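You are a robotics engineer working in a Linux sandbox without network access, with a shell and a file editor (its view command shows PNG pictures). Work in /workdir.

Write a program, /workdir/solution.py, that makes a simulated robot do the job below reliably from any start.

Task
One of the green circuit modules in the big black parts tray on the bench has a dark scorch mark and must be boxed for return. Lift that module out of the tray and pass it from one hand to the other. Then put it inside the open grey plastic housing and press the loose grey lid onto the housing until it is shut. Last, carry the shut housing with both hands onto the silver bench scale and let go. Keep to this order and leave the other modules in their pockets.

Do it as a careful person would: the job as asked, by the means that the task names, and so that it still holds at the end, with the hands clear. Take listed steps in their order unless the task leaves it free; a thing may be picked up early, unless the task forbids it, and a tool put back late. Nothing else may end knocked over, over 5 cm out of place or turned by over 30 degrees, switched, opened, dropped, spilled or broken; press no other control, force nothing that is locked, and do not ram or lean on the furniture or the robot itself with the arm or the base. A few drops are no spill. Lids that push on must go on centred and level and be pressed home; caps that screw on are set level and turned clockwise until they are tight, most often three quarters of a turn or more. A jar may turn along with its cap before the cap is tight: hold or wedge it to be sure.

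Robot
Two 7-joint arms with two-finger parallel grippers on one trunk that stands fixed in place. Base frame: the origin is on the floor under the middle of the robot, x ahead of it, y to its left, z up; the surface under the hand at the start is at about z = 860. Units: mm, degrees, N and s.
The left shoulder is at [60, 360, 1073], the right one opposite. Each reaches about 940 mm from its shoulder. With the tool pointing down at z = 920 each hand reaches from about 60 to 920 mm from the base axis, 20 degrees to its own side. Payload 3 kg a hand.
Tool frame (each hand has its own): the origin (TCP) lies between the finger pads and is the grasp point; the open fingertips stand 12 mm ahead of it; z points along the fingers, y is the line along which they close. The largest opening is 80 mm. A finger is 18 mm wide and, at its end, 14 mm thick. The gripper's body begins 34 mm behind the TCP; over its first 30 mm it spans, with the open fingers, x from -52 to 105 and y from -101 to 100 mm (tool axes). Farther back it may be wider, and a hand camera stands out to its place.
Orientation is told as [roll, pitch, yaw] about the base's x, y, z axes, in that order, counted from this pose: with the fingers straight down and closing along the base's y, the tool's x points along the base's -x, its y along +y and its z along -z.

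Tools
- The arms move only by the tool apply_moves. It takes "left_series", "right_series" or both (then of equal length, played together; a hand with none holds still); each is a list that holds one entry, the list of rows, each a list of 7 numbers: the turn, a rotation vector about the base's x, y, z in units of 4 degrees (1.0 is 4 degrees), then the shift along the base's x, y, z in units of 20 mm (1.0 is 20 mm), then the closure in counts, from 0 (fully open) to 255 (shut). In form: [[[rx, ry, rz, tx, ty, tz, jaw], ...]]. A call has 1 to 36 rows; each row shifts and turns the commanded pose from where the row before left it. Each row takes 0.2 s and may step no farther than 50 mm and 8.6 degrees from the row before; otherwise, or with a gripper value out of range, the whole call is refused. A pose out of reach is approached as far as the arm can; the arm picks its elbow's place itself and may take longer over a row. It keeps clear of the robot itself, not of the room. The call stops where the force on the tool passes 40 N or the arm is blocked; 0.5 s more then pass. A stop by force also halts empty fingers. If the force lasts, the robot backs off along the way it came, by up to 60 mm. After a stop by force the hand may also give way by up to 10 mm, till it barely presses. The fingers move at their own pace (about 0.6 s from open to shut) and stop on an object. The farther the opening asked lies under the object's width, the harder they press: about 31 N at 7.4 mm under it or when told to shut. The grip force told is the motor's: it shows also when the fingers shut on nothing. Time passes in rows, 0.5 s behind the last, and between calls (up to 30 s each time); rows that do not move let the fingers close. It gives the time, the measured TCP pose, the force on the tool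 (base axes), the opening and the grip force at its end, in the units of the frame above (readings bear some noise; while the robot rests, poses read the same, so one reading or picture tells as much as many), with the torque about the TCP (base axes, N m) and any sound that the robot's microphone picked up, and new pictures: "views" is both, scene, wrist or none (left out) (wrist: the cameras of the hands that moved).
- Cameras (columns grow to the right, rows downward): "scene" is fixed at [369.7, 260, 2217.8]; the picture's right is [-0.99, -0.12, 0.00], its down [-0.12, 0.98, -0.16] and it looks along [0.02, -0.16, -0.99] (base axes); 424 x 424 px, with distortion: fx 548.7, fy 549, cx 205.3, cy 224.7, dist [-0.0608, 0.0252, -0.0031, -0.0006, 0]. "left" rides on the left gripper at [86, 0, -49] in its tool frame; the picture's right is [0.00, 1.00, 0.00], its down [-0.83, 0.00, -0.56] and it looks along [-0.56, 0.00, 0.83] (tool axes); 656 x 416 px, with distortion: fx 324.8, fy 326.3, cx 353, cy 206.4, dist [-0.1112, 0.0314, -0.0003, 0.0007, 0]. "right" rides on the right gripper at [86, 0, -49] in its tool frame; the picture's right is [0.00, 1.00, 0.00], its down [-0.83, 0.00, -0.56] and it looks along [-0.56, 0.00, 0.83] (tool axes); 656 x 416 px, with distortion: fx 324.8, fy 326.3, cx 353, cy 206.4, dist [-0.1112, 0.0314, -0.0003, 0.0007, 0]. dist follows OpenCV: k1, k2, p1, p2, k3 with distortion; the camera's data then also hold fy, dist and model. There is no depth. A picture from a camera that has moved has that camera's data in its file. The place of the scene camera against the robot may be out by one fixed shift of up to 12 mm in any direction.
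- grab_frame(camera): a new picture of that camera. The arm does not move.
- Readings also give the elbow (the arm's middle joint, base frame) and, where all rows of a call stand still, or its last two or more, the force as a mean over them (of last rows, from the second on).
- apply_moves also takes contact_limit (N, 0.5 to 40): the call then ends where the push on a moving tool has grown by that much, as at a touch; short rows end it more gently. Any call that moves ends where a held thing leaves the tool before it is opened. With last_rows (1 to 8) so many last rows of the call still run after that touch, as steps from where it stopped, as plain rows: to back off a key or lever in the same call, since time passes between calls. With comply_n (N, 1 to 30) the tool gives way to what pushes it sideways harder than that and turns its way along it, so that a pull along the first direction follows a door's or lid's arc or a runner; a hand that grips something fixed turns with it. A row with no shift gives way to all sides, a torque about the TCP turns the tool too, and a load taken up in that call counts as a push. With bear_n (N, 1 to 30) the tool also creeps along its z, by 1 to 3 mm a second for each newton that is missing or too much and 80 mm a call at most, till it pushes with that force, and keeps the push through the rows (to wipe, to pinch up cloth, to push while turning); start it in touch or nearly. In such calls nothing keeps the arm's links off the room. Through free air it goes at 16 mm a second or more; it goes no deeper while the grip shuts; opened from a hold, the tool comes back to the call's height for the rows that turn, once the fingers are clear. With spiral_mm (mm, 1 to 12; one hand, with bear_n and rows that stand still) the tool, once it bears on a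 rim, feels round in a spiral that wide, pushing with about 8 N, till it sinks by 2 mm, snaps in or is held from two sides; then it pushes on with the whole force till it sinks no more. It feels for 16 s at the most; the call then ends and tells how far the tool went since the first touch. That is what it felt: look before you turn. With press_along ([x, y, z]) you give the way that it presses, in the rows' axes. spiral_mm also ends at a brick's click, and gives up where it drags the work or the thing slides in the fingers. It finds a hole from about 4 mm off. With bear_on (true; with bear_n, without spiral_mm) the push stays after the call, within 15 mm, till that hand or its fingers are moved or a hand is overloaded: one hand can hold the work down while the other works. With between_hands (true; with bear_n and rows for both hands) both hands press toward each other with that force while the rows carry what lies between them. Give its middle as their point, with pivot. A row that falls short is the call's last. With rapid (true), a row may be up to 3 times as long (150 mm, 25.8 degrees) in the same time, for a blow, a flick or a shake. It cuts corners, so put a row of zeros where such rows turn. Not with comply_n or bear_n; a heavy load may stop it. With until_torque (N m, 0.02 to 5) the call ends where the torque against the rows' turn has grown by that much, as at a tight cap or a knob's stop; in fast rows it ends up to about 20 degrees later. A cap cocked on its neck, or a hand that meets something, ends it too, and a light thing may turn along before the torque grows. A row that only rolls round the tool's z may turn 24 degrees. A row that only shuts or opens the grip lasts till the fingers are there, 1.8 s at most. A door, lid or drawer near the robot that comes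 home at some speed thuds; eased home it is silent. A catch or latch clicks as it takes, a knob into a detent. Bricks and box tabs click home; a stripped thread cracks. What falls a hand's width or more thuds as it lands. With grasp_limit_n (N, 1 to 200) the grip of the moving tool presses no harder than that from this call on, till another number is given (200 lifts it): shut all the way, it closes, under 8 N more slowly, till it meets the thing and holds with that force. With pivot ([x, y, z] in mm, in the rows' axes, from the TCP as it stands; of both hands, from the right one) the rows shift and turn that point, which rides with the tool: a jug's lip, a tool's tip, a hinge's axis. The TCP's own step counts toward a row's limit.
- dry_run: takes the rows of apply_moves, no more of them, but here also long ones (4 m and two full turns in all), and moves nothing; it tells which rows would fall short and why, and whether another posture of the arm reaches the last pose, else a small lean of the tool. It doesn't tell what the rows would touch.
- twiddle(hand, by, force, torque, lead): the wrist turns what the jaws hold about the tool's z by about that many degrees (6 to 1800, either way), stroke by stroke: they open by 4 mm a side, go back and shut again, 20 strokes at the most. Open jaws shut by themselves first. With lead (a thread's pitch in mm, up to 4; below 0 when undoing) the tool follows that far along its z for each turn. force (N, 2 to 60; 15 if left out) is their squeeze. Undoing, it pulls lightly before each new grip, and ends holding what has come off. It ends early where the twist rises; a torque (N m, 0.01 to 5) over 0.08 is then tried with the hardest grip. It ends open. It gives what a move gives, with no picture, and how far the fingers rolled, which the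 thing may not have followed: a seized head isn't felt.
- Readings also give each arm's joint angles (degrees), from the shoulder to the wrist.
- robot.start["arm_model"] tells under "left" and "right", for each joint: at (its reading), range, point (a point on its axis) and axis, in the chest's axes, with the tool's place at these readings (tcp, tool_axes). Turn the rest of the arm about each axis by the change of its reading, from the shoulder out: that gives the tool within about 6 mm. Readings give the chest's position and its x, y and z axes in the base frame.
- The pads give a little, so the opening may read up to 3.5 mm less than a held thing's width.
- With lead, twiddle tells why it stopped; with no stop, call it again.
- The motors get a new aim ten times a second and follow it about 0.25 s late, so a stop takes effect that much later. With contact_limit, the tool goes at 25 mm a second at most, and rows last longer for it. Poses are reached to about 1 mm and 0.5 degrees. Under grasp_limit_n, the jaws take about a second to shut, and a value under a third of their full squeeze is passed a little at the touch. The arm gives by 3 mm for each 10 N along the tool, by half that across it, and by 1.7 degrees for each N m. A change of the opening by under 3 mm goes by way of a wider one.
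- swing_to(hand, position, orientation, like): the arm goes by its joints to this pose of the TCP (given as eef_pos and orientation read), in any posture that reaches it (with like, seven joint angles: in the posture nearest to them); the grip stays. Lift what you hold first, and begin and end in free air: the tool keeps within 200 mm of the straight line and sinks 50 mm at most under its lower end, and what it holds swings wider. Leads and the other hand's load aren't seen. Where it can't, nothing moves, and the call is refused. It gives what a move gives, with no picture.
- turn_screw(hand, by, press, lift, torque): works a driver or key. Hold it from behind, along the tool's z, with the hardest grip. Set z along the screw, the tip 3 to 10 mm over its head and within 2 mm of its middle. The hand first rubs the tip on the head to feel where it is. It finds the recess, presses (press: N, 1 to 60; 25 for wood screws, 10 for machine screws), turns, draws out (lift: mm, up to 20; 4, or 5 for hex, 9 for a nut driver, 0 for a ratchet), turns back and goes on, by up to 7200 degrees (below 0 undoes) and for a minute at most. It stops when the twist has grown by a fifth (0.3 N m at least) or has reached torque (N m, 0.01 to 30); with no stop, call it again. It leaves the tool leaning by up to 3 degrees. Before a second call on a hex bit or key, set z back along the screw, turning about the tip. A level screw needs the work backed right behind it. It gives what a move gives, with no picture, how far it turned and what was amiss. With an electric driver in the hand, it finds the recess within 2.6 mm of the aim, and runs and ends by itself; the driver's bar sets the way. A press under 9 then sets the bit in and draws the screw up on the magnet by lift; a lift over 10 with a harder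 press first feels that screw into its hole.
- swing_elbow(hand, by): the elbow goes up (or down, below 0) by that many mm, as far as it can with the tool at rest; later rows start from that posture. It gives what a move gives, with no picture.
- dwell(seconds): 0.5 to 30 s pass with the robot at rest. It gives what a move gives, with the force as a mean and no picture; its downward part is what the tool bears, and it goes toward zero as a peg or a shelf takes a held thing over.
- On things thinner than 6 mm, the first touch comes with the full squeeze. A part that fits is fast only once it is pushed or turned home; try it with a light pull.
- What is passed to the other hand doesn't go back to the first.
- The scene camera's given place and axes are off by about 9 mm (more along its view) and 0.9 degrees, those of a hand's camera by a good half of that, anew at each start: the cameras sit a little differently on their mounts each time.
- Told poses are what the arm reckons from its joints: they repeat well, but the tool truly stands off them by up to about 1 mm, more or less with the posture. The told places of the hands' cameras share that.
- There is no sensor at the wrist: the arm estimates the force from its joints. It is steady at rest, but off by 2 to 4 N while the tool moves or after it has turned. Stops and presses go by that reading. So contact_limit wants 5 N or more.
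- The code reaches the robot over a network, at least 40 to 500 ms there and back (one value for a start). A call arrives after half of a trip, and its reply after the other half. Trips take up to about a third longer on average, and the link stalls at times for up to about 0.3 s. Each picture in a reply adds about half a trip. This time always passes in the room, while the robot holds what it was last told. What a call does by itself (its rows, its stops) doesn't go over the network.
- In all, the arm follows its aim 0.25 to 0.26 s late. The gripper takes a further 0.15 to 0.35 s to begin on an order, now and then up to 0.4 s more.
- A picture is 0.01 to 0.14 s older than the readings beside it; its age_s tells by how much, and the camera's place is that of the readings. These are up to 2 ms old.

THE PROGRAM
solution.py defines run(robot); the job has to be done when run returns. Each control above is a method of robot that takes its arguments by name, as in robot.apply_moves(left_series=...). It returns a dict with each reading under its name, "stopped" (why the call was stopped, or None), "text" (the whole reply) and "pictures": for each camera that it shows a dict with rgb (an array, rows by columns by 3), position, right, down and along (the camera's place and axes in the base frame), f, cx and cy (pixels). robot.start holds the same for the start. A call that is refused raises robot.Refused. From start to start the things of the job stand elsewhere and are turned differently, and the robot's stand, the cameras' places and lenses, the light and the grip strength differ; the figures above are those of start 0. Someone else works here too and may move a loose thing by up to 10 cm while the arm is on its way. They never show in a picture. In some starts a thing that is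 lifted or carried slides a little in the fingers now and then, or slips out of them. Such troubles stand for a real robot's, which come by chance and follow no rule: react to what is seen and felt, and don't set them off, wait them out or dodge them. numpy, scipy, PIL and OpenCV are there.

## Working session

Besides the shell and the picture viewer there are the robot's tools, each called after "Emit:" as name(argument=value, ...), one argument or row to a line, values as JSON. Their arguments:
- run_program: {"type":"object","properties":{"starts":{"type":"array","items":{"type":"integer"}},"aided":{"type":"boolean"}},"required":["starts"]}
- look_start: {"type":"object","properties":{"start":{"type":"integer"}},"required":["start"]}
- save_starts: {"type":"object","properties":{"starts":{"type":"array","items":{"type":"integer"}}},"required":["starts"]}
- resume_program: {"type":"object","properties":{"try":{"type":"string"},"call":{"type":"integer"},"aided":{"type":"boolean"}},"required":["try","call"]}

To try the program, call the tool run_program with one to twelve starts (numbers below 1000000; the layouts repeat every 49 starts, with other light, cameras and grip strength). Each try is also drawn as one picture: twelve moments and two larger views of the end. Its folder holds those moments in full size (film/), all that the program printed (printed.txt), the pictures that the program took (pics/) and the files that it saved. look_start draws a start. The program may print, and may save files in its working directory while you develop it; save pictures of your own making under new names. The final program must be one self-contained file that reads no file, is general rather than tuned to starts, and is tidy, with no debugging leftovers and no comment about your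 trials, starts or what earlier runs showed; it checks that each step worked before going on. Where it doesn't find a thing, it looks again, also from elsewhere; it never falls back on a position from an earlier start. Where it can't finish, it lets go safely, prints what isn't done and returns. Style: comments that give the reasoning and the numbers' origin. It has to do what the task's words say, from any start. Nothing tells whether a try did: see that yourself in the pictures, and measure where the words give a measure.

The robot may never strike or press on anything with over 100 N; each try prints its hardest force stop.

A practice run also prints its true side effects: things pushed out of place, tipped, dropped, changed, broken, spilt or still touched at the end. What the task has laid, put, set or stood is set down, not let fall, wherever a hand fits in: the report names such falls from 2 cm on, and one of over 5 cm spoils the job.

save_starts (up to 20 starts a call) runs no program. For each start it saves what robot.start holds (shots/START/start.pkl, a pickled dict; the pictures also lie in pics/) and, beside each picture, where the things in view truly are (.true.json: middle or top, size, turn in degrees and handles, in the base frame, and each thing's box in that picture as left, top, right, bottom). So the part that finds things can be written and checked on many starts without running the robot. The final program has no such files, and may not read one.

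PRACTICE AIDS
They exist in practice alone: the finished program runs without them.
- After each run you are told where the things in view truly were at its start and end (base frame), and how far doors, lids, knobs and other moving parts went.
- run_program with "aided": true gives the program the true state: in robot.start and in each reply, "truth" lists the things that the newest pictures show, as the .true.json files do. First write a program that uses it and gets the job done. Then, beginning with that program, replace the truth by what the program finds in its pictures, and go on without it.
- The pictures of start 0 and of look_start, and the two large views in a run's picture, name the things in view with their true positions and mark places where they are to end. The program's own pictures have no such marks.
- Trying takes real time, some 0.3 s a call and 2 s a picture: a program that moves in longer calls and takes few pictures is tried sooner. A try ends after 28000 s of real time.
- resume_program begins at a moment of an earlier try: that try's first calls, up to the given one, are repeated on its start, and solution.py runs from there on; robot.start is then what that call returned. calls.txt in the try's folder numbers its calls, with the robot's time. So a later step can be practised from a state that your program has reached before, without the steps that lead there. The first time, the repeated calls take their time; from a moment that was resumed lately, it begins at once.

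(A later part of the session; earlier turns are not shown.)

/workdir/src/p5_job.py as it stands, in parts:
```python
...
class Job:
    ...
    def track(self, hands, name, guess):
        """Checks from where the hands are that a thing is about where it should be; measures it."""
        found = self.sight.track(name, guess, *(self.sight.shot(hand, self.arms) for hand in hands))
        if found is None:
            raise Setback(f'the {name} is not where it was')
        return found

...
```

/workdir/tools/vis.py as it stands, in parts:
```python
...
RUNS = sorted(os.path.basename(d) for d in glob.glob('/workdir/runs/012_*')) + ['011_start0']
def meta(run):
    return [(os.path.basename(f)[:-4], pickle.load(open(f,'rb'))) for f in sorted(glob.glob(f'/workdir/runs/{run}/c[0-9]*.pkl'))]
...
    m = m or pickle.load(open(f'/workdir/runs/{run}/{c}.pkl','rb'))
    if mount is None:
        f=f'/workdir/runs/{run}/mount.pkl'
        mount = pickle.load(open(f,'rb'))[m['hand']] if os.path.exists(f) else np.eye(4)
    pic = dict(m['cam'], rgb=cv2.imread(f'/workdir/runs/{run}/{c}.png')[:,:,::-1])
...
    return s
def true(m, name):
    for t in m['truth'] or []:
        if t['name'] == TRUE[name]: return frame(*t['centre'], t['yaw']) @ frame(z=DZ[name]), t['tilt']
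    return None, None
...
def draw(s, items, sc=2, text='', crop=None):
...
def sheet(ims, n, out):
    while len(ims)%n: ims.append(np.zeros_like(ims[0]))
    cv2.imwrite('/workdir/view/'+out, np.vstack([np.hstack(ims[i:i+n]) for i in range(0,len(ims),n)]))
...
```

```bash
cd /workdir; cat src/dev_log.py src/dev_truth.py; for f in vis t_cal t_find t_track; do echo "=== $f"; cat tools/$f.py; done
```

```text
# ======================= development hooks =======================
import pickle, sys, time, traceback
_f = open('log.txt', 'w')
_print = print
def log(*a): _print(*a, file=_f, flush=True)
def print(*a): _print(*a); log('PRINT', *a)
TRUE = {'module': 'scorched control module', 'housing': 'module housing', 'shut housing': 'module housing', 'lid': 'housing lid', 'scale': 'bench scale'}
def _where():
    out = []; f = sys._getframe(2)
    while f:
        if f.f_code.co_filename == _where.__code__.co_filename and f.f_code.co_name not in ('run', '_run', 'play', '<listcomp>', '<genexpr>', '<dictcomp>'): out.append(f.f_code.co_name)
        f = f.f_back
    return '.'.join(out[::-1])
class _Proxy:
    def __init__(s, robot): s.r = robot; s.start = robot.start; s.Refused = robot.Refused; s.n = 0; s.truth = None; s.last = robot.start; s.seen = {}
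    def __getattr__(s, name):
        fn = getattr(s.r, name)
        def call(**k):
            s.n += 1; r = fn(**k); w = _where()
            if name == 'grab_frame':
                s.truth = r.get('truth'); p = r['pictures'][k['camera']]
                cv2.imwrite(f'c{s.n:03d}.png', p['rgb'][:, :, ::-1])
                pickle.dump({'hand': k['camera'], 'where': w, 'truth': s.truth, 'cam': {a: b for a, b in p.items() if a != 'rgb'},
                             'now': {a: b for a, b in s.last.items() if a not in ('pictures', 'truth')}}, open(f'c{s.n:03d}.pkl', 'wb'))
                t = ''
                for x in s.truth or []:
                    if x['name'] in list(TRUE.values()) + ['duct tape']:
                        v = (x['centre'], x['yaw'], x['tilt'])
                        if s.seen.get(x['name']) != v: t += f" | {x['name'].split()[-1]} {v}"
                        s.seen[x['name']] = v
                log(s.n, 'PIC', k['camera'], w, t)
            elif name == 'apply_moves':
                s.last = r; hs = [h for h in HANDS if h + '_series' in k]
                extra = ' | '.join(l for l in r['text'].split('chest axes')[1].split('\n')[1:] if l)
                log(s.n, f"t{r['time']:.0f}", w, len(k[hs[0] + '_series'][0]), *[f"{h[0]} {np.round(r[h + '_eef_pos']).astype(int).tolist()} F{np.round(r[h + '_contact_force']).astype(int).tolist()} w{r[h + '_gripper_width']} J{np.round(r[h + '_joint angles']).astype(int).tolist()}" for h in hs], ('STOP ' + str(r['stopped'])) if r['stopped'] else '', extra[:200])
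            else: log(s.n, name, w, r['text'][:200])
            return r
        return call
_run = run
def run(robot):
    try: _run(_Proxy(robot))
    except Exception: print(traceback.format_exc()[-900:])
    log('cpu', time.process_time())


_DZ = {'module': -15, 'housing': -19, 'shut housing': -19, 'lid': 5, 'scale': -9}
def _true(robot, name, near=None):
    for t in robot.truth or []:
        if t['name'] == TRUE[name]:
            P = frame(*t['centre'], t['yaw']) @ frame(z=_DZ[name])
            if 'housing' in name and near is not None and abs(wrap(yaw_of(P) - yaw_of(near))) > 90: P = P @ frame(yaw=180)
            return P
class Sight:
    def __init__(s, robot): s.robot = robot; s.h = None
    def shot(s, hand, arms):
        s.robot.grab_frame(camera=hand); return s.robot.truth
    def _get(s, name, shots, near=None):
        for t in shots:
            s.robot.truth = t; P = _true(s.robot, name, near)
            if P is not None: return P
    def find(s, name, *shots):
        P = s._get(name, shots, s.h)
        if P is not None and 'housing' in name and s.h is None: s.h = P
        return P
    def track(s, name, guess, *shots):
        P = s._get(name, shots, guess)
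        if 'housing' in name: s.h = guess
        if P is not None: log('   track', name, np.round(untwist(inv(guess) @ P), 1))
        return P
    def track_held(s, name, guess, shot):
        t = [t for t in shot if t['name'] == TRUE[name]]
        if t: log('   held', name, 'off', np.round(carry(inv(guess), np.array([t[0]['centre']]))[0] + (0, 0, _DZ[name]), 1), 'yaw', round(wrap(t[0]['yaw'] - yaw_of(guess)), 1), 'tilt', t[0]['tilt'], round(tilt_of(guess), 1))
        return guess
    def calibrate(s, guess, *shots): return s._get('housing', shots[::-1], guess)
    def furniture(s, *shots):
        m = s._get('module', shots)[:3, 3]; l = s._get('lid', shots)[:3, 3]
        return {'tray': Box(frame(m[0] - 94 + 300, m[1] + 160 - 400, 860), 285, 385, 15, 965), 'tester': Box(frame(l[0] + 157 + 150, l[1] + 560 + 130, 860), 150, 130, 0, 933)}, l[0] - 150
=== vis
import pickle, glob, os, sys, time, cv2, numpy as np
for _p in ('p1_geo','p2_arms','p3_sight'): exec(open(f'/workdir/src/{_p}.py').read())
np.set_printoptions(precision=1, suppress=True, linewidth=200)
TRUE = {'module': 'scorched control module', 'housing': 'module housing', 'shut housing': 'module housing', 'lid': 'housing lid', 'scale': 'bench scale'}
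DZ = {'module': -15, 'housing': -19, 'shut housing': -19, 'lid': 5, 'scale': -9}
RUNS = sorted(os.path.basename(d) for d in glob.glob('/workdir/runs/012_*')) + ['011_start0']
def meta(run):
    return [(os.path.basename(f)[:-4], pickle.load(open(f,'rb'))) for f in sorted(glob.glob(f'/workdir/runs/{run}/c[0-9]*.pkl'))]
def tool_of(m, h=None):
    h = h or m['hand']; r,p,y = m['now'][h+'_orientation']; return frame(*m['now'][h+'_eef_pos'], y,p,r) @ DOWN
def load(run, c, m=None, mount=None, wb=True):
    m = m or pickle.load(open(f'/workdir/runs/{run}/{c}.pkl','rb'))
    if mount is None:
        f=f'/workdir/runs/{run}/mount.pkl'
        mount = pickle.load(open(f,'rb'))[m['hand']] if os.path.exists(f) else np.eye(4)
    pic = dict(m['cam'], rgb=cv2.imread(f'/workdir/runs/{run}/{c}.png')[:,:,::-1])
    s = Shot(pic, tool_of(m), m['now'][m['hand']+'_gripper_width'], mount, tint(run,m['hand']) if wb else np.ones(3)); s.m = m; s.tag=f'{run[4:]}/{c}'
    return s
def true(m, name):
    for t in m['truth'] or []:
        if t['name'] == TRUE[name]: return frame(*t['centre'], t['yaw']) @ frame(z=DZ[name]), t['tilt']
    return None, None
def err(P, T, name=''):
    if name=='housing' and abs(wrap(yaw_of(P)-yaw_of(T)))>90: T = T @ frame(yaw=180)
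    return untwist(inv(T) @ P)
def draw(s, items, sc=2, text='', crop=None):
    im = cv2.resize(np.clip(s.rgb[:,:,::-1],0,255).astype(np.uint8), None, fx=sc, fy=sc, interpolation=cv2.INTER_CUBIC)
    cs,_ = cv2.findContours((s.free<0.5).astype(np.uint8), cv2.RETR_LIST, cv2.CHAIN_APPROX_NONE)
    cv2.drawContours(im, [(c*sc).astype(np.int32) for c in cs], -1, (255,128,0), 1)
    for M,P,col in items:
        uv = s.project(carry(P, M.points)); k = s.sees(M.points,P,M.blocks)
        for u,v in uv[k]:
            cv2.circle(im, (int(((u+.5)*sc-.5)*16), int(((v+.5)*sc-.5)*16)), 12, col, -1, cv2.LINE_AA, 4)
    if crop:
        M,P,_=items[0]; c=(np.median(s.project(carry(P,M.points)),0)*sc).astype(int); w,h=crop
        x=int(np.clip(c[0]-w//2,0,im.shape[1]-w)); y=int(np.clip(c[1]-h//2,0,im.shape[0]-h)); im=im[y:y+h,x:x+w].copy()
    cv2.putText(im, s.tag+' '+text, (5,15), 0, 0.5, (0,0,255), 1)
    return im
def sheet(ims, n, out):
    while len(ims)%n: ims.append(np.zeros_like(ims[0]))
    cv2.imwrite('/workdir/view/'+out, np.vstack([np.hstack(ims[i:i+n]) for i in range(0,len(ims),n)]))
def rect(s, P, z, half, res=0.25, grid=10):
    u=np.arange(-half[0],half[0],res); v=np.arange(half[1],-half[1],-res)
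    X=np.stack(np.broadcast_arrays(u[None,:],v[:,None],z),-1).astype(float)
    return cv2.remap(s.rgb, s.project(carry(P,X)).astype(np.float32), None, cv2.INTER_CUBIC)[:,:,::-1]
def grid_on(im, half, res=0.25, grid=10):
    im=np.clip(im,0,255).astype(np.uint8).copy(); o=im.copy()
    for g in range(-(half[0]//grid)*grid,half[0],grid):
        i=int(round((g+half[0])/res)); cv2.line(o,(i,0),(i,im.shape[0]),(0,255,255),1); cv2.putText(im,str(g),(i,10),0,0.35,(0,0,255))
    for g in range(-(half[1]//grid)*grid,half[1],grid):
        i=int(round((half[1]-g)/res)); cv2.line(o,(0,i),(im.shape[1],i),(0,255,255),1); cv2.putText(im,str(g),(0,i),0,0.35,(0,0,255))
    return cv2.addWeighted(im,.8,o,.2,0)

_T={}
def tint(run,hand):
    if (run,hand) not in _T:
        c,m=[(c,m) for c,m in meta(run) if m['hand']==hand][0]; b=bench_colour(load(run,c,m,np.eye(4),False)); _T[run,hand]=b/b[1]
    return _T[run,hand]

Shot.shows=lambda s,px: cv2.remap(s.free, px.astype(np.float32), None, cv2.INTER_LINEAR) > 0.99
=== t_cal
exec(open('/workdir/tools/vis.py').read())
A=[]
for run in (sys.argv[1:] or RUNS):
    ms = meta(run); out={}
    for hand in HANDS:
        shots=[load(run,c,m,np.eye(4)) for c,m in ms if m['hand']==hand and m['where'] in('get_bearings.look_at.shot','get_bearings.survey.shot')]
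        T,_=true(shots[-1].m,'housing'); t=time.time()
        fits=[fit(MODELS['housing'],T,[s],(5,5,5,0.7,0.7,1.5)) for s in shots]
        mount,P,res=solve_mount(shots[1:],[f[0] for f in fits[1:]]); m0=untwist(mount)
        for it in range(2):
            for s in shots: s.pose=s.told@mount
            fits=[fit(MODELS['housing'],P,[s],(1.5,1.5,1.5,.5,.5,.5)) for s in shots]
            mount,P,res=solve_mount(shots,[f[0] for f in fits]); out[hand]=mount
        A.append(untwist(mount))
        print(run[4:],hand[0],untwist(mount),'d',untwist(mount)-m0,'err',err(P,T)[[0,1,5]],np.array([f[1]*100 for f in fits]).astype(int),'res0',res[0])
    pickle.dump(out,open(f'/workdir/runs/{run}/mount.pkl','wb'))
np.set_printoptions(precision=2); print(np.mean(A,0),np.std(A,0))
=== t_find
exec(open('/workdir/tools/vis.py').read())
Z={'housing':860,'scale':860,'lid':918,'module':909}
for run in (sys.argv[1:] or RUNS):
    ms=[(c,m) for c,m in meta(run) if m['where']=='get_bearings.survey.shot']
    shots=[load(run,c,m,np.eye(4)) for c,m in ms]
    tr={name:[t for t in (true(m,name)[0] for c,m in meta(run)) if t is not None][0] for name in Z}
    out=''; t0=time.time()
    for name in Z:
        T=tr[name]; out+=' | '+name[:3]
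        for s in shots:
            xs=np.arange(150,900,1.5); ys=s.pose[1,3]+np.arange(-500,500,1.5)
            if name=='module': al=lambda c: cv2.blur(greenish(c).astype(np.float32),(55,55))>0.15
            else: al=lambda c: ((xs>tr['lid'][0,3]-150)&(xs<tr['module'][0,3]-94-40))[:,None]
            for k,C in enumerate(candidates(MODELS[name],s,xs,ys,Z[name],al)[:8 if name=='module' else 4]):
                P,q,n=fit(MODELS[name],C,[s],(4,4,5,0.7,0.7,2.5))
                e=err(P,T,name); ok=np.linalg.norm(e[:2])<16 and abs(e[5])<4; mk=marked(name,P,s)
                if ok or (q>0.4 and mk): out+=f" {s.m['hand'][0]}{k}{'*' if ok else ''}{'' if mk else 'X'}:{q*100:.0f}"
    print(run[4:],out,'%.1fs'%(time.time()-t0))
=== t_track
exec(open('/workdir/tools/vis.py').read())
rng=np.random.default_rng(1)
def held_cover(s,name,P): s.cover(P,MODELS[name].blocks)
CASES={
'mod_loc':('module','box_module.locate.look_at.shot',(3,3,4,3,3,2)),
'mod_hover':('module','box_module.grasp.track.shot',(3,3,1.5,1,1,2)),
'hou_loc':('housing','box_module.locate.look_at.shot',(3,3,1,.3,.3,2)),
'hou_hover':('housing','box_module.make_room.grasp.track.shot',(3,3,1,.3,.3,2)),
'hou_mod':('housing','box_module.put_module_in.track.shot',(1.2,1.2,.7,.3,.3,.6)),
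'hou_lid':('housing','shut_lid.track.shot',(1.2,1.2,.7,.3,.3,.6)),
'lid_loc':('lid','shut_lid.locate.look_at.shot',(3,3,4,3,3,2)),
'lid_hover':('lid','shut_lid.grasp.track.shot',(3,3,1.5,1,1,2)),
'shut_loc':('shut housing','weigh.locate.look_at.shot',(3,3,4,3,3,2)),
'shut_hover':('shut housing','weigh.track.shot',(3,3,1,.3,.3,2)),
'mod_right':('module','box_module.put_module_in.track.shot',(2,1,2,.5,3,.5)),
'mod_left':('module','box_module.pass_over.in_hand.shot',(2,1,2,1.5,3,1.5)),
'lid_held':('lid','shut_lid.track.shot',(1,2,3,3,1,.7)),
}
for case in sys.argv[1:]:
    name,where,slack=CASES[case]; E=[];Q=[];ims=[]
    for run in RUNS:
        for c,m in meta(run):
            if m['where']!=where: continue
            T,tl=true(m,name); tool=tool_of(m)
            if T is None: continue
            s=load(run,c,m)
            G={'mod_right':NOTCH,'lid_held':WINDOW,'mod_left':CONNECTOR}.get(case)
            if G: cen=carry(T,np.array([[0,0,-DZ[name]]]))[0]; yw=yaw_of(T); T=tool@inv(G.pose)
            elif tl or not s.shows(s.project(T[None,:3,3])[None])[0,0] and 'loc' in case or ('loc' in case and np.linalg.norm((inv(s.pose)@T)[:2,3])>60): continue
            if case=='hou_mod': held_cover(s,'module',tool@inv(NOTCH.pose))
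            if case=='hou_lid': held_cover(s,'lid',tool@inv(WINDOW.pose))
            if name=='shut housing':
                L,ltl=true(m,'lid')
                if L is None or ltl or T[2,3]>880: continue
                if abs(wrap(yaw_of(L)-yaw_of(T)))>90: T=T@frame(yaw=180)
            P,q,n=fit(MODELS['held module' if G and name=='module' else name],T@twist(rng.standard_normal(6)*slack*0.8),[s],slack)
            e=err(P,T,name); 
            if G:
                if os.environ.get('V'): print('     fit-nominal',s.tag,e,'q%.2f'%q,'true',T[:3,:3].T@(cen-carry(T,np.array([[0,0,-DZ[name]]]))[0]))
                d=T[:3,:3].T@(carry(P,np.array([[0,0,-DZ[name]]]))[0]-cen); e=np.r_[d,tilt_of(P)-tl,0,wrap(yaw_of(P)-yw)]
            bad=np.abs(e[:3]).max()>2.5 or np.abs(e[3:]).max()>1.6 or q<0.4 or ('loc' in case and not marked(name,P,s))
            if bad: print('  ',case,s.tag,e,'q%.2f'%q,n,marked(name,P,s), 'tilt',tl)
            if bad or len(ims)<1: ims.append(draw(s,[(MODELS[name],P,(0,255,0))],1.2))
            E.append(e);Q.append((q,n))
    E=np.array(E);Q=np.array(Q); print(case,len(E),'mean',E.mean(0),'sd',E.std(0),'q %.2f..%.2f'%(Q[:,0].min(),np.median(Q[:,0])),'n',Q[:,1].min())
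    sheet(ims[:6],2,case+'.png')
```

```bash
cd /workdir; ls; ls runs; ls runs/012_start4 | head -80; ls tools; cat runs/012_start4/log.txt | head -120
```

```text
__pycache__
build.sh
pics
runs
shots
solution.py
src
start0
tools
view
004_start0
005_start0
006_start0
007_start0
008_start0
009_start0
010_start0
011_start0
011_start4
012_start1
012_start18
012_start20
012_start21
012_start24
012_start28
012_start36
012_start4
012_start40
012_start46
012_start47
012_start5
c003.pkl
c003.png
c004.pkl
c004.png
c007.pkl
c007.png
c009.pkl
c009.png
c011.pkl
c011.png
c013.pkl
c013.png
c016.pkl
c016.png
c018.pkl
c018.png
c020.pkl
c020.png
c022.pkl
c022.png
c024.pkl
c024.png
c027.pkl
c027.png
c036.pkl
c036.png
c038.pkl
c038.png
c041.pkl
c041.png
c047.pkl
c047.png
c051.pkl
c051.png
c058.pkl
c058.png
c059.pkl
c059.png
c065.pkl
c065.png
c067.pkl
c067.png
c069.pkl
c069.png
c072.pkl
c072.png
c078.pkl
c078.png
c079.pkl
c079.png
c094.pkl
c094.png
c098.pkl
c098.png
c102.pkl
c102.png
c103.pkl
c103.png
c109.pkl
c109.png
c110.pkl
c110.png
c117.pkl
c117.png
calls.txt
film
film.png
log.txt
mount.pkl
pics
printed.txt
solution.py
base.py
cam.py
ev.py
exp.py
grid.py
lay.py
mont.py
plantest.py
t_cal.py
t_dim.py
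t_find.py
t_multi.py
t_rect.py
t_track.py
tab.py
vis.py
1 t2 get_bearings.survey.jaws 6 l [520, 357, 1118] F[0, 0, 0] w80.0 J[0, -17, 0, 130, 0, 67, 0] r [536, -132, 1164] F[0, 0, 0] w80.0 J[20, -6, 6, 112, 1, 74, 25]  
2 t4 get_bearings.survey.fly.move 4 l [481, 300, 1259] F[0, 0, 1] w80.0 J[3, -5, 3, 95, 3, 116, 7] r [481, -130, 1258] F[-2, 0, -2] w80.0 J[19, 3, 5, 85, 11, 115, 26]  
3 PIC left get_bearings.survey.shot  | module ([689.0, 120.0, 924.0], 0.0, 0) | housing ([509.0, 74.0, 879.0], 93.0, 0) | scale ([454.0, 374.0, 869.0], -163.0, 0) | lid ([500.0, -230.0, 913.0], -90.0, 0) | tape ([480.0, -230.0, 884.0], -90.0, 0)
4 PIC right get_bearings.survey.shot 
5 t8 get_bearings.look_at.travel.park.fly.move 7 l [420, 530, 1111] F[1, 1, 1] w80.0 J[-8, -29, -15, 140, -8, 68, -18]  
6 t10 get_bearings.look_at.travel.fly.move 7 r [486, 74, 1062] F[-1, 2, 0] w80.0 J[32, 13, 14, 103, 0, 68, 46]  
7 PIC right get_bearings.look_at.shot 
8 t15 get_bearings.look_at.travel.fly.move 19 r [494, 133, 1010] F[-2, 3, -9] w80.0 J[42, 40, 21, 72, -36, 97, -39]  
9 PIC right get_bearings.look_at.shot 
10 t19 get_bearings.look_at.travel.fly.move 13 r [517, 72, 1063] F[-1, 4, -9] w80.0 J[13, 14, 35, 105, -18, 60, -110]  
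11 PIC right get_bearings.look_at.shot 
12 t24 get_bearings.look_at.travel.fly.move 21 r [532, 93, 1014] F[-1, 1, -3] w80.0 J[32, 36, 16, 74, -7, 90, 8]  
13 PIC right get_bearings.look_at.shot 
14 t28 get_bearings.look_at.travel.park.fly.move 14 r [420, -501, 1111] F[-1, 0, 0] w80.0 J[-4, -32, -16, 143, -8, 68, -14]  
15 t32 get_bearings.look_at.travel.fly.move 11 l [485, 73, 1062] F[-1, 0, 1] w80.0 J[12, -4, 21, 123, 4, 64, 31]  
16 PIC left get_bearings.look_at.shot 
17 t36 get_bearings.look_at.travel.fly.move 16 l [520, 13, 1011] F[0, 2, 0] w80.0 J[22, 28, 26, 90, -28, 96, -25]  
18 PIC left get_bearings.look_at.shot 
19 t40 get_bearings.look_at.travel.fly.move 17 l [517, 76, 1063] F[3, 1, -2] w80.0 J[3, -5, 30, 126, -5, 52, -129]  
20 PIC left get_bearings.look_at.shot 
21 t46 get_bearings.look_at.travel.fly.move 24 l [556, 34, 1001] F[1, 1, 2] w80.0 J[22, 36, 18, 76, -11, 104, 0]  
22 PIC left get_bearings.look_at.shot 
23 t50 box_module.locate.look_at.travel.fly.move 10 l [570, 74, 1011] F[0, 0, 1] w80.0 J[14, 30, 13, 84, 8, 97, 26]  
24 PIC left box_module.locate.look_at.shot 
25 t54 box_module.make_room.grasp.jaws 6 l [571, 74, 1010] F[0, 1, 2] w24.4 J[14, 30, 13, 84, 8, 97, 26]  
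26 t58 box_module.make_room.grasp.travel.fly.move 18 l [445, 100, 986] F[2, 1, -1] w24.4 J[13, -8, 21, 141, 4, 47, -56]  
27 PIC left box_module.make_room.grasp.track.shot 
   track housing [0. 0. 0. 0. 0. 0.]
28 t61 box_module.make_room.grasp.move 5 l [445, 99, 924] F[2, 2, 0] w24.4 J[12, 0, 22, 143, 0, 37, -53]  
29 t62 box_module.make_room.grasp.feel 6 l [446, 98, 897] F[1, 0, 1] w24.4 J[12, 4, 21, 144, -3, 33, -51]  
30 t65 box_module.make_room.grasp.jaws 6 l [446, 98, 896] F[-1, 0, 0] w3.6 J[12, 4, 21, 144, -3, 32, -51]  
31 t68 box_module.make_room.feel 12 l [451, 139, 896] F[1, -1, 2] w3.6 J[9, 1, 21, 147, -1, 32, -106]  
32 t70 box_module.make_room.let_go.jaws 6 l [451, 139, 894] F[1, 0, -1] w24.4 J[9, 2, 21, 147, -1, 31, -106]  
33 t72 box_module.make_room.let_go.move 4 l [450, 139, 940] F[1, 1, -2] w24.4 J[9, -5, 21, 146, 3, 39, -109]  
34 t75 box_module.make_room.locate.jaws 6 l [450, 139, 940] F[1, 1, -2] w79.6 J[9, -5, 21, 146, 3, 39, -109]  
35 t80 box_module.make_room.locate.look_at.travel.fly.move 25 l [536, 74, 1011] F[-2, 1, 2] w79.6 J[11, 24, 18, 94, 8, 93, 27]  
36 PIC left box_module.make_room.locate.look_at.shot  | housing ([473.0, 74.0, 879.0], 43.0, 0)
37 t83 box_module.locate.look_at.travel.fly.move 4 l [683, 120, 1060] F[-1, -1, 2] w79.6 J[10, 25, 13, 86, -4, 74, 23]  
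38 PIC left box_module.locate.look_at.shot 
39 t86 box_module.grasp.jaws 6 l [683, 120, 1060] F[-2, 0, 2] w30.4 J[10, 25, 13, 86, -4, 74, 23]  
40 t87 box_module.grasp.travel.fly.move 4 l [658, 163, 999] F[-1, -1, 2] w30.4 J[9, 13, 10, 117, -11, 37, 27]  
41 PIC left box_module.grasp.track.shot 
   track module [0. 0. 0. 0. 0. 0.]
42 t89 box_module.grasp.move 3 l [658, 162, 968] F[-2, 0, 2] w30.4 J[10, 16, 9, 118, -12, 34, 28]  
43 t91 box_module.grasp.feel 6 l [658, 164, 941] F[2, 1, 2] w30.4 J[10, 18, 9, 119, -14, 30, 29]  
44 t93 box_module.grasp.jaws 6 l [658, 164, 941] F[1, 0, 3] w15.6 J[10, 18, 9, 119, -14, 30, 29]  
45 t95 box_module.move 5 l [658, 164, 965] F[2, 0, -3] w15.6 J[10, 16, 9, 118, -13, 33, 28]  
46 t100 box_module.pass_over.travel.fly.move 21 l [474, -50, 976] F[3, 0, -2] w15.6 J[15, 10, 28, 126, 10, 37, -54]  
47 PIC left box_module.pass_over.in_hand.shot  | module ([429.0, -81.0, 960.0], -90.0, 1)
   held module off [ 0.4 -2.2 -0.9] yaw -0.3 tilt 1 0.2
48 t103 box_module.pass_over.jaws 6 r [419, -500, 1111] F[0, 1, 0] w80.0 J[-4, -32, -16, 143, -8, 68, -14]  
49 t106 box_module.pass_over.fly.move 15 r [414, -221, 1012] F[-1, 2, -4] w80.0 J[37, -29, -22, 157, 8, 46, -78]  
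50 t108 box_module.pass_over.move 5 r [414, -162, 973] F[0, 3, -6] w80.0 J[44, -20, -19, 157, 15, 35, -76]  
51 PIC right box_module.pass_over.track.shot 
   track module [ 0.3 -2.1 -0.9  0.2  0.1 -0.3]
52 t112 box_module.pass_over.feel 12 r [410, -112, 961] F[1, -1, -1] w80.0 J[49, -14, -17, 154, 21, 31, -75]  
53 t114 box_module.pass_over.jaws 6 r [410, -112, 961] F[-1, -1, 0] w73.2 J[49, -14, -17, 155, 21, 31, -75]  
54 t116 box_module.pass_over.jaws 6 l [474, -50, 976] F[4, 0, -2] w30.8 J[15, 10, 28, 126, 10, 37, -55]  
55 t119 box_module.pass_over.move 9 l [471, 21, 1036] F[3, 1, -3] w30.8 J[11, -4, 26, 131, 18, 46, -65]  
56 t122 box_module.put_module_in.travel.park.fly.move 14 l [419, 530, 1111] F[0, -1, 0] w30.8 J[-29, -28, 3, 141, 2, 67, -27]  
57 t126 box_module.put_module_in.travel.fly.move 14 r [442, 66, 986] F[0, 0, 3] w73.2 J[47, 6, -1, 128, 21, 38, -11]  
58 PIC right box_module.put_module_in.track.shot  | module ([476.0, 73.0, 977.0], -136.0, 16)
   track housing [-0.  0.  0.  0.  0.  0.]
59 PIC right box_module.put_module_in.in_hand.shot 
   held module off [ 0.7  0.9 -0.5] yaw -0.1 tilt 16 15.3
60 t128 box_module.put_module_in.move 3 r [441, 64, 954] F[-1, 0, 3] w73.2 J[47, 9, 0, 129, 23, 34, -13]  
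61 t132 box_module.put_module_in.feel 14 r [442, 65, 906] F[0, -2, 2] w73.2 J[46, 15, 1, 129, 26, 28, -16]  
62 t134 box_module.put_module_in.let_go.jaws 6 r [442, 65, 905] F[-1, -1, 0] w80.0 J[46, 15, 1, 129, 26, 28, -16]  
63 t136 box_module.put_module_in.let_go.move 4 r [442, 65, 950] F[1, -1, -2] w80.0 J[46, 10, 0, 129, 23, 33, -12]  
64 t140 box_module.locate.look_at.travel.fly.move 14 r [535, 74, 1000] F[-2, -4, 1] w80.0 J[41, 40, -8, 69, 24, 100, 32]  
65 PIC right box_module.locate.look_at.shot  | module ([473.0, 75.0, 879.0], -137.0, 0)
66 t141 box_module.locate.look_at.travel.fly.move 2 r [535, 74, 1010] F[0, -2, 1] w80.0 J[41, 40, -8, 68, 23, 101, 32]  
67 PIC right box_module.locate.look_at.shot 
68 t145 shut_lid.locate.look_at.travel.fly.move 7 r [562, -229, 1038] F[-2, -4, 1] w80.0 J[28, 19, -19, 97, 11, 99, 7]  
69 PIC right shut_lid.locate.look_at.shot 
70 t148 shut_lid.grasp.jaws 6 r [562, -230, 1039] F[-2, -4, 2] w56.0 J[28, 19, -19, 97, 11, 99, 7]  
71 t155 shut_lid.grasp.travel.fly.move 32 r [544, -264, 995] F[-1, -2, -6] w56.0 J[26, -10, -15, 147, -14, 25, -157]  
72 PIC right shut_lid.grasp.track.shot 
   track lid [0. 0. 0. 0. 0. 0.]
73 t157 shut_lid.grasp.move 3 r [542, -264, 953] F[0, 0, -6] w56.0 J[26, -4, -16, 149, -15, 17, -156]  
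74 t159 shut_lid.grasp.feel 6 r [542, -264, 924] F[0, -1, 2] w56.0 J[26, 0, -16, 150, -13, 12, -158]  
75 t162 shut_lid.grasp.jaws 6 r [542, -264, 924] F[-1, -1, 0] w43.0 J[26, 0, -16, 150, -12, 12, -158]  
76 t163 shut_lid.move 4 r [543, -264, 945] F[0, -1, -1] w43.0 J[26, -3, -16, 150, -13, 16, -158]  
77 t168 shut_lid.travel.fly.move 20 r [436, 64, 993] F[-2, -2, 1] w43.0 J[41, 10, 13, 118, -24, 58, -66]  
78 PIC right shut_lid.track.shot  | lid ([431.0, 118.0, 982.0], -137.0, 1)
   track housing [0. 0. 0. 0. 0. 0.]
79 PIC right shut_lid.in_hand.shot 
   held lid off [ 0.  -0.6  0.8] yaw -0.0 tilt 1 0.2
80 t171 shut_lid.move 8 r [478, 27, 938] F[-1, 0, 0] w43.0 J[38, 16, 10, 118, -28, 55, -67]  
81 t173 shut_lid.feel 5 r [477, 27, 920] F[1, 0, 1] w43.0 J[38, 18, 10, 118, -30, 53, -66]  
82 t175 shut_lid.move 6 r [478, 17, 920] F[0, 1, 1] w43.0 J[38, 17, 10, 120, -29, 52, -66]  
83 t178 shut_lid.move 12 r [476, 12, 911] F[0, 1, 1] w43.0 J[36, 16, 9, 123, -29, 46, -66]  
84 t180 shut_lid.feel 5 r [476, 12, 908] F[-1, -2, 3] w43.0 J[36, 16, 9, 124, -30, 45, -66]  
85 t183 shut_lid.let_go.jaws 6 r [476, 12, 908] F[1, 0, 0] w56.0 J[36, 16, 9, 124, -30, 45, -66]  
86 t184 shut_lid.let_go.move 3 r [476, 12, 930] F[1, -1, -1] w56.0 J[36, 14, 10, 123, -28, 47, -67]  
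87 t186 shut_lid.jaws 6 r [477, 12, 930] F[0, 0, 1] w0.0 J[36, 14, 10, 123, -28, 47, -67]  
88 t188 shut_lid.move 4 r [470, 69, 928] F[2, -2, -1] w0.0 J[39, 20, 12, 114, -28, 52, -64]  
89 t191 shut_lid.feel 8 r [471, 70, 916] F[-2, -1, 1] w0.0 J[39, 21, 11, 114, -29, 51, -63] STOP stopped in row 8 (right hand): the force on the tool changed by as much as was asked; the commanded pose now lies on the row's line, as far along as the tool got heard: snap | stopped in row 8 (right hand): the force on the tool changed by as much as was asked; the commanded pose now lies on the row's line, as far along as the tool got
90 t192 shut_lid.move 3 r [470, 69, 952] F[-1, 0, -1] w0.0 J[39, 18, 12, 114, -27, 55, -66]  
91 t195 weigh.locate.jaws 6 l [420, 530, 1111] F[0, 1, -1] w79.8 J[-29, -28, 3, 141, 2, 67, -27]  
92 t200 weigh.locate.look_at.travel.park.fly.move 23 r [418, -500, 1112] F[0, -1, 6] w0.0 J[-3, -32, -16, 142, -9, 69, -14]  
93 t202 weigh.locate.look_at.travel.fly.move 5 l [524, 373, 1088] F[1, 2, 0] w79.8 J[-20, 7, 19, 105, -2, 102, 1]  
94 PIC left weigh.locate.look_at.shot  | module ([475.0, 70.0, 879.0], -137.0, 0) | housing ([473.0, 67.0, 879.0], 43.0, 0) | lid ([473.0, 67.0, 896.0], -137.0, 0)
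95 t205 weigh.locate.jaws 6 r [419, -500, 1111] F[0, -2, 7] w80.0 J[-3, -32, -16, 142, -9, 69, -14]  
96 t207 weigh.locate.look_at.travel.park.fly.move 5 l [420, 530, 1112] F[1, 0, 0] w79.8 J[-28, -28, 2, 140, 2, 68, -27]  
97 t211 weigh.locate.look_at.travel.fly.move 14 r [535, 67, 1017] F[-2, -2, 5] w80.0 J[26, 39, 15, 70, 12, 98, 38]  
98 PIC right weigh.locate.look_at.shot 
99 t215 weigh.jaws 6 l [420, 530, 1112] F[1, 0, -1] w53.8 J[-28, -28, 2, 140, 1, 68, -27] r [535, 67, 1017] F[-1, -2, 6] w54.0 J[26, 39, 15, 70, 12, 98, 38]  
100 t220 weigh.fly.move 18 r [479, -35, 974] F[0, 1, 2] w54.0 J[13, 1, 23, 136, 22, 35, -69]  
101 t223 weigh.fly.move 15 l [468, 169, 977] F[2, 1, -2] w53.8 J[9, -10, 14, 146, 15, 42, -79]  
102 PIC left weigh.track.shot 
103 PIC right weigh.track.shot 
   track shut housing [0. 0. 0. 0. 0. 0.]
104 t226 weigh.move 4 l [466, 144, 935] F[2, 2, -3] w53.8 J[10, -4, 17, 146, 14, 34, -76] r [480, -11, 935] F[1, -1, 2] w54.0 J[14, 8, 24, 134, 18, 29, -66]  
105 t229 weigh.feel 11 l [466, 144, 885] F[1, -1, 1] w53.8 J[11, 4, 16, 147, 14, 27, -78] r [480, -12, 886] F[-2, 1, 0] w54.0 J[15, 15, 24, 135, 17, 22, -66]  
106 t233 weigh.jaws 6 l [467, 146, 885] F[1, 6, 0] w27.6 J[10, 4, 16, 147, 14, 27, -78] r [480, -14, 885] F[0, -4, 0] w21.4 J[15, 15, 23, 135, 17, 22, -66]  
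107 t235 weigh 6 l [466, 147, 930] F[1, 6, -2] w27.2 J[10, -3, 16, 146, 15, 34, -78] r [480, -14, 930] F[0, -6, -2] w20.4 J[14, 9, 24, 134, 18, 29, -66]  
108 t241 weigh 24 l [447, 454, 931] F[0, 7, -1] w25.8 J[-8, -11, -8, 154, 9, 40, -115] r [463, 292, 930] F[1, -8, -2] w19.2 J[43, 42, 18, 83, -5, 43, -29]  
109 PIC left weigh.track.shot  | module ([457.0, 379.0, 925.0], -135.0, 0) | housing ([455.0, 376.0, 925.0], 44.0, 0) | lid ([455.0, 376.0, 942.0], -136.0, 0)
110 PIC right weigh.track.shot 
```

View /workdir/runs/012_start4/film.png

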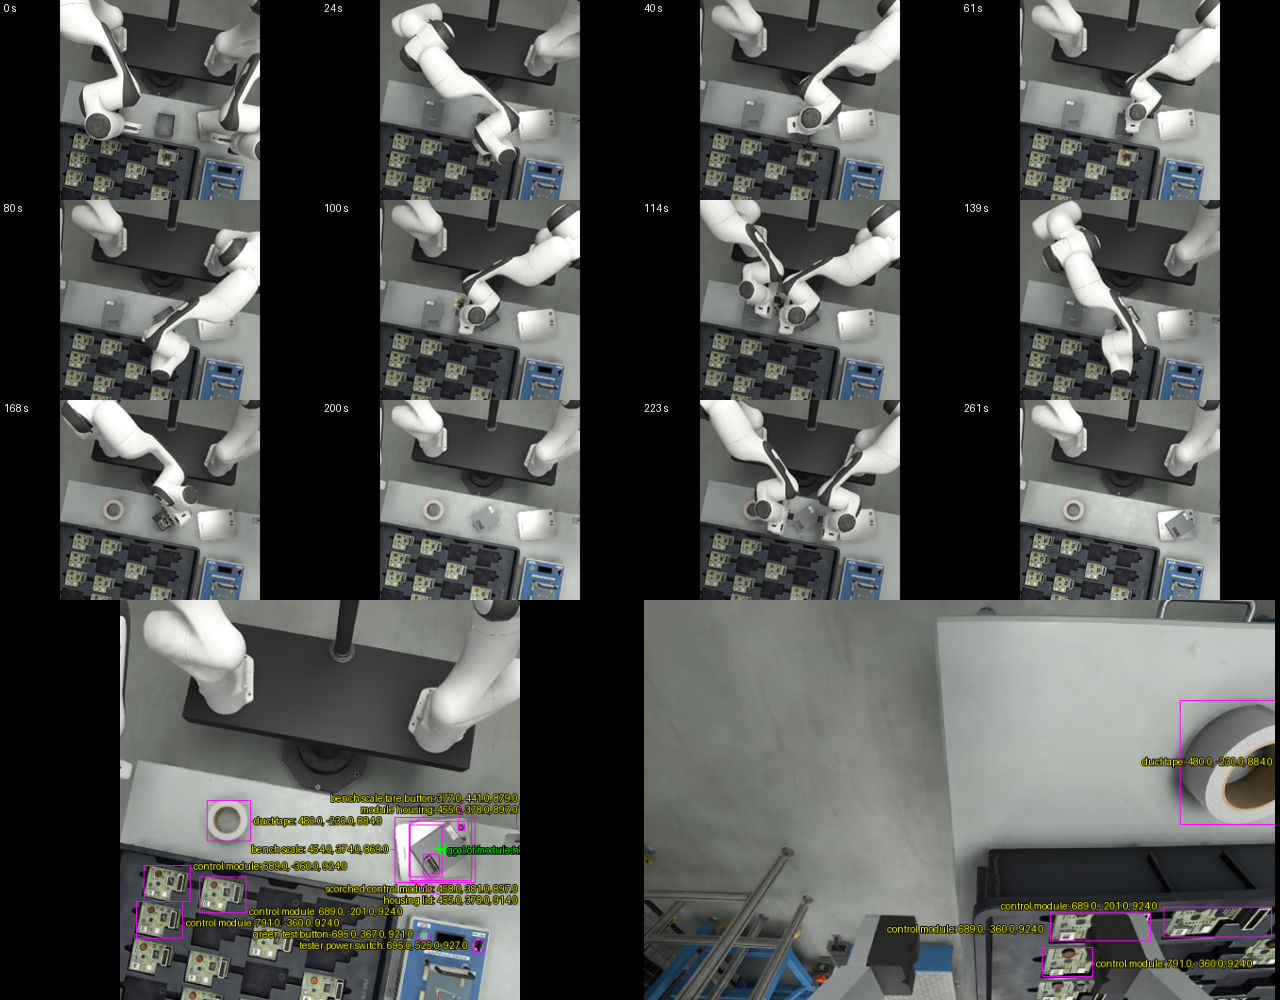

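```bash
cd /workdir; cat tools/lay.py; cat tools/plantest.py; cat tools/exp.py; cat tools/mont.py; ls shots | wc -l; ls shots/0; python3 tools/lay.py 2>/dev/null | head -60
```

```text
import json,numpy as np
def layout(s):
    th={}
    for c in ['scene','left','right']:
        for t in json.load(open(f'/workdir/shots/{s%49}/pics/000_{c}.true.json'))['things']: th.setdefault(t['name'],t)
    g=lambda n:(th[n]['centre'],th[n]['yaw'])
    return g('scorched control module'),g('module housing'),g('housing lid'),g('bench scale')
import sys,time; sys.path.insert(0,'/workdir/tools')
exec(open('/workdir/src/p1_geo.py').read()+open('/workdir/src/p4_plan.py').read())
from lay import layout
rng=np.random.default_rng(int(sys.argv[1])) if len(sys.argv)>1 else None
for s in range(49):
    (m,_),(h,hy),(l,ly),(sc,sy)=layout(s)
    H=frame(h[0],h[1],860,hy); S=frame(sc[0],sc[1],860,sy)
    boxes={'tray':Box(frame(m[0]-94+300,m[1]+160-400,860),285,385,15,965),'tester':Box(frame(l[0]+157+150,l[1]+560+130,860),150,130,0,933),
      'scale':Box(S,70,95,15,881),'lid':Box(frame(l[0],l[1],860,ly),55,68,0,918),'stand':Box(frame(l[0],l[1],860,ly),0,20,58,908)}
    steps=('module','lid','carry'); t=time.time()
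    w=[float(work_room(H@frame(yaw=a),steps,S,boxes)) for a in (0,180)]
    out=f'{s} work {np.round(w)}'
    if max(w)<ENOUGH:
        p=plan_slide(H,steps,S,boxes,l[0]-150)
        if p is None: print(out,'NO SLIDE'); continue
        p=(p[0],p[1][-1]); out+=f' slide {np.round(p[1][:2,3]-H[:2,3])} {wrap(yaw_of(p[1])-hy):.0f}'; H=p[1]
        w=[float(work_room(H@frame(yaw=a),steps,S,boxes)) for a in (0,180)]
    H=H@frame(yaw=180*int(np.argmax(w))); del boxes['lid']; t1=time.time()
    c=plan_carry(H,S,boxes,ENOUGH)
    if c is None: print(out,'NO CARRY'); continue
    ax=(H@c.grips[LEFT])[:3,3]-(H@c.grips[RIGHT])[:3,3]
    print(out,f'psi {yaw_of(H):.0f} phi {np.degrees(np.arctan2(ax[1],ax[0])):.0f} leans',[round(180-tilt_of(c.grips[k])) for k in HANDS],'off',np.round((inv(S)@c.end)[:2,3]),f'turn {wrap(yaw_of(c.end)-yaw_of(H)):.0f} room {carry_room(c.grips,H,boxes.values()):.0f} {carry_room(c.grips,c.end,boxes.values()):.0f} t {t1-t:.1f} {time.time()-t1:.1f}')
import numpy as np, cv2, pickle
from scipy.spatial.transform import Rotation as Rot
_f=open('log.txt','w'); _p=print
def print(*a): _p(*a,file=_f,flush=True)
DOWN=np.diag([-1.,1,-1,1])
def frame(x=0,y=0,z=0,yaw=0,pitch=0,roll=0):
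    T=np.eye(4); T[:3,:3]=Rot.from_euler('xyz',[roll,pitch,yaw],degrees=True).as_matrix(); T[:3,3]=x,y,z; return T
def tip(x,y,z,yaw=0,pitch=0,roll=0): return frame(x,y,z,yaw,pitch,roll)@DOWN@frame(z=-12)
inv=np.linalg.inv
MID={'left':-70,'right':90}
def split(R,h):
    z=R[:,2]; ax=np.cross([0,0,-1],z); s=np.linalg.norm(ax)
    sw=ax/max(s,1e-9)*np.arctan2(s,-z[2]); Y=Rot.from_rotvec(-sw).as_matrix()@R@DOWN[:3,:3]
    return sw,(np.degrees(np.arctan2(Y[1,0],Y[0,0]))-MID[h]+180)%360-180+MID[h]
def join(sw,yaw): return Rot.from_rotvec(sw).as_matrix()@frame(yaw=yaw)[:3,:3]@DOWN[:3,:3]
class B:
    def __init__(s,robot): s.r=robot; s.last=robot.start; s.jaw={'left':0,'right':0}
    def pose(s,h):
        r,p,y=s.last[h+'_orientation']; return frame(*s.last[h+'_eef_pos'],y,p,r)@DOWN
    def rows(s,goals,step=40,ang=8,start=None):
        A={h:(start or {}).get(h,s.pose(h)) for h in goals}; n=1; out={}
        for h,T in goals.items():
            (s0,y0),(s1,y1)=split(A[h][:3,:3],h),split(T[:3,:3],h)
            n=max(n,np.linalg.norm(T[:3,3]-A[h][:3,3])/step,(abs(y1-y0)+np.degrees(np.linalg.norm(s1-s0)))/ang)
        n=int(np.ceil(n))
        for h,T in goals.items():
            (s0,y0),(s1,y1)=split(A[h][:3,:3],h),split(T[:3,:3],h)
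            Rs=[join(s0+(s1-s0)*t,y0+(y1-y0)*t) for t in np.linspace(0,1,n+1)]
            out[h]=[[*map(float,Rot.from_matrix(b@a.T).as_rotvec(degrees=True)/4),*map(float,(T[:3,3]-A[h][:3,3])/n/20),s.jaw[h]] for a,b in zip(Rs,Rs[1:])]
        return out,n
    def go(s,goals,step=40,ang=8,**k):
        rows,n=s.rows(goals,step,ang)
        for i in range(0,n,36):
            s.last=s.r.apply_moves(**{h+'_series':[r[i:i+36]] for h,r in rows.items()},**k)
            if s.last['stopped']: break
        for h,T in goals.items():
            E=inv(T)@s.pose(h)
            print(h,np.round(T[:3,3],1),'err',np.round(s.pose(h)[:3,3]-T[:3,3],1),round(np.degrees(Rot.from_matrix(E[:3,:3]).magnitude()),1),'F',s.last[h+'_contact_force'],'w',s.last[h+'_gripper_width'],'J',[round(j) for j in s.last[h+'_joint angles']])
        x=s.last['text'].split('chest axes')[1].split('\n')[1:]
        if x: print('     ',' | '.join(x)[:260])
        return s.last
    def grip(s,h,w):
        s.jaw[h]=int(round(255*(1-w/80))); s.last=s.r.apply_moves(**{h+'_series':[[[0]*6+[s.jaw[h]]]*4]}); print(h,'grip',s.last[h+'_gripper_width'],s.last[h+'_grip_force'])
    def snap(s,c,name):
        r=s.r.grab_frame(camera=c); pickle.dump(r,open(name+'.pkl','wb')); cv2.imwrite(name+'.png',r['pictures'][c]['rgb'][:,:,::-1]); s.last['truth']=r.get('truth'); return r
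    def true(s,*ns):
        for t in s.last['truth']:
            if any(t['name'].startswith(n) for n in ns): print('   TRUE',t['name'],t['centre'],t.get('yaw'),'tilt',t.get('tilt'),t.get('foot_top_z'))
    def T(s,n,dz):
        t=[t for t in s.last['truth'] if t['name']==n][0]; return frame(*t['centre'],t['yaw'])@frame(z=dz)
def up(T,d): return frame(z=d)@T
import pickle,sys,numpy as np,cv2
cam=sys.argv[1]; ids=[int(a) for a in sys.argv[3:]]
ims=[]
for s in ids:
    d=pickle.load(open(f'shots/{s}/start.pkl','rb'))
    im=d['pictures'][cam]['rgb'][:,:,::-1].copy()
    cv2.putText(im,str(s),(5,20),0,0.7,(0,0,255),2)
    ims.append(im)
n=4 if cam=='scene' else 3
while len(ims)%n: ims.append(np.zeros_like(ims[0]))
cv2.imwrite(sys.argv[2],np.vstack([np.hstack(ims[i:i+n]) for i in range(0,len(ims),n)]))
49
pics
start.pkl
```

```bash
cd /workdir; cat tools/t_multi.py; cat tools/ev.py; grep -h -i "left the tool\|PRINT" runs/012_*/log.txt | cut -c1-260; for r in runs/012_*; do echo $r $(grep -c . $r/log.txt) $(grep -o "scale ([^)]*)" $r/log.txt | tr '\n' ' '); done
```

```text
exec(open('/workdir/tools/t_track.py').read().split("for case in sys.argv")[0])
for arg in sys.argv[1:]:
    case,run,c=arg.split(':'); run=[r for r in RUNS if r.endswith('start'+run)][0]
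    name,where,slack=CASES[case]; s=load(run,'c'+c); m=s.m; T,tl=true(m,name); tool=tool_of(m)
    G={'mod_right':NOTCH,'lid_held':WINDOW,'mod_left':CONNECTOR}.get(case)
    if G: cen=carry(T,np.array([[0,0,-DZ[name]]]))[0]; yw=yaw_of(T); T=tool@inv(G.pose)
    if case=='hou_mod': held_cover(s,'module',tool@inv(NOTCH.pose))
    if case=='hou_lid': held_cover(s,'lid',tool@inv(WINDOW.pose))
    R=[]
    for k in range(10):
        P,q,n=fit(MODELS[name],T@twist(rng.standard_normal(6)*slack*0.8*(k>0)),[s],slack); R.append((q,n,P))
    R.sort(key=lambda r:-r[0]); print(arg, 'true off', T[:3,:3].T@(cen-carry(T,np.array([[0,0,-DZ[name]]]))[0]) if G else '', tl)
    for q,n,P in R: print('   %.2f'%q,n,err(P,T,name))
import sys,re
# events of a run: pictures with changes, measurements, stops, prints
for d in sys.argv[1:]:
    print('==',d)
    for l in open(f'/workdir/runs/{d}/log.txt'):
        l=l.rstrip()
        if 'PIC' in l and '|' not in l: continue
        if l.startswith('   track') and max(abs(float(x)) for x in re.findall(r'-?\d+\.?\d*',l))<2.5: continue
        if 'PIC' in l or l.startswith('  ') or 'PRINT' in l or 'STOP' in l or 'heard' in l:
            l=re.sub(r' J\[.*?\]','',l).replace('.0','').replace('the force on the tool changed by as much as was asked; the commanded pose now lies on the row\'s line, as far along as the tool got','touch').replace('box_module.','').replace('.shot','').replace('locate.look_at','loc')
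            l=re.sub(r'STOP (.{45}).*?(heard.*)?$',r'STOP \1 \2',l)
            print(l[:200])
PRINT setback: the fingers met something on their way to the housing
60 t113 box_module.move 5 l [653, 192, 965] F[2, -1, 0] w0.0 J[15, 14, 2, 122, -9, 31, 23] STOP stopped in row 5 (left hand): the held thing left the tool; the commanded pose is now the measured one stopped in row 5 (left hand): the held thing left the tool; t
PRINT setback: a move was stopped (stopped in row 5 (left hand): the held thing left the tool; the commanded pose is now the measured one)
78 t144 box_module.pass_over.travel.fly.move 21 l [609, 191, 1030] F[0, 1, 0] w0.0 J[14, 2, 3, 126, -2, 40, 2] STOP stopped in row 8 (left hand): the held thing left the tool; the commanded pose is now the measured one stopped in row 8 (left hand): the held th
PRINT setback: a move was stopped (stopped in row 8 (left hand): the held thing left the tool; the commanded pose is now the measured one)
PRINT setback: there is no room to work at the housing
PRINT setback: there is no room to work at the housing
PRINT setback: there is no room to work at the housing
PRINT setback: the fingers met something on their way to the housing
PRINT setback: the right fingers met the module on their way in
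PRINT setback: the right fingers met the module on their way in
46 t86 box_module.pass_over.travel.fly.move 21 l [689, 214, 971] F[-1, -1, 0] w0.0 J[9, 17, 5, 115, -8, 34, 19] STOP stopped in row 2 (left hand): the held thing left the tool; the commanded pose is now the measured one stopped in row 2 (left hand): the held t
PRINT setback: a move was stopped (stopped in row 2 (left hand): the held thing left the tool; the commanded pose is now the measured one)
PRINT setback: the module met the housing on its way in
PRINT setback: the right fingers met the module on their way in
PRINT setback: the right fingers met the module on their way in
PRINT setback: the right fingers met the module on their way in
PRINT no snap
PRINT setback: the left hand does not hold the housing
PRINT no snap
PRINT setback: the left hand does not hold the housing
runs/012_start1 117 scale ([594.0, 249.0, 869.0], 33.0, 0)
runs/012_start18 90 scale ([460.0, 500.0, 869.0], -54.0, 0)
runs/012_start20 135 scale ([388.0, 179.0, 869.0], 103.0, 0)
runs/012_start21 98 scale ([404.0, 455.0, 869.0], -22.0, 0)
runs/012_start24 144 scale ([360.0, 460.0, 869.0], -14.0, 0)
runs/012_start28 117 scale ([445.0, 410.0, 869.0], -89.0, 0)
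runs/012_start36 163 scale ([473.0, 536.0, 869.0], 102.0, 0)
runs/012_start4 130 scale ([454.0, 374.0, 869.0], -163.0, 0)
runs/012_start40 85 scale ([475.0, 585.0, 869.0], -176.0, 0)
runs/012_start46 131 scale ([375.0, 347.0, 869.0], 12.0, 0)
runs/012_start47 136 scale ([375.0, 487.0, 869.0], 45.0, 0)
runs/012_start5 148 scale ([447.0, 166.0, 869.0], 68.0, 0)
```

```bash
cd /workdir; rm -f view/*.png; cat > /tmp/a.py <<'E'
exec(open('/workdir/tools/vis.py').read())
ims=[]
for run in RUNS:
    ms=[(c,m) for c,m in meta(run) if m['where']=='weigh.track.shot']
    if len(ms)<4: continue
    for c,m in ms[-2:]:
        s=load(run,c,m); T,_=true(m,'scale')
        ims.append(draw(s,[(MODELS['scale'],T,(0,255,0))] if T is not None else [],0.6))
sheet(ims[:16],4,'scale_carry.png')
E
python3 /tmp/a.py
```

```text
(no output)
```

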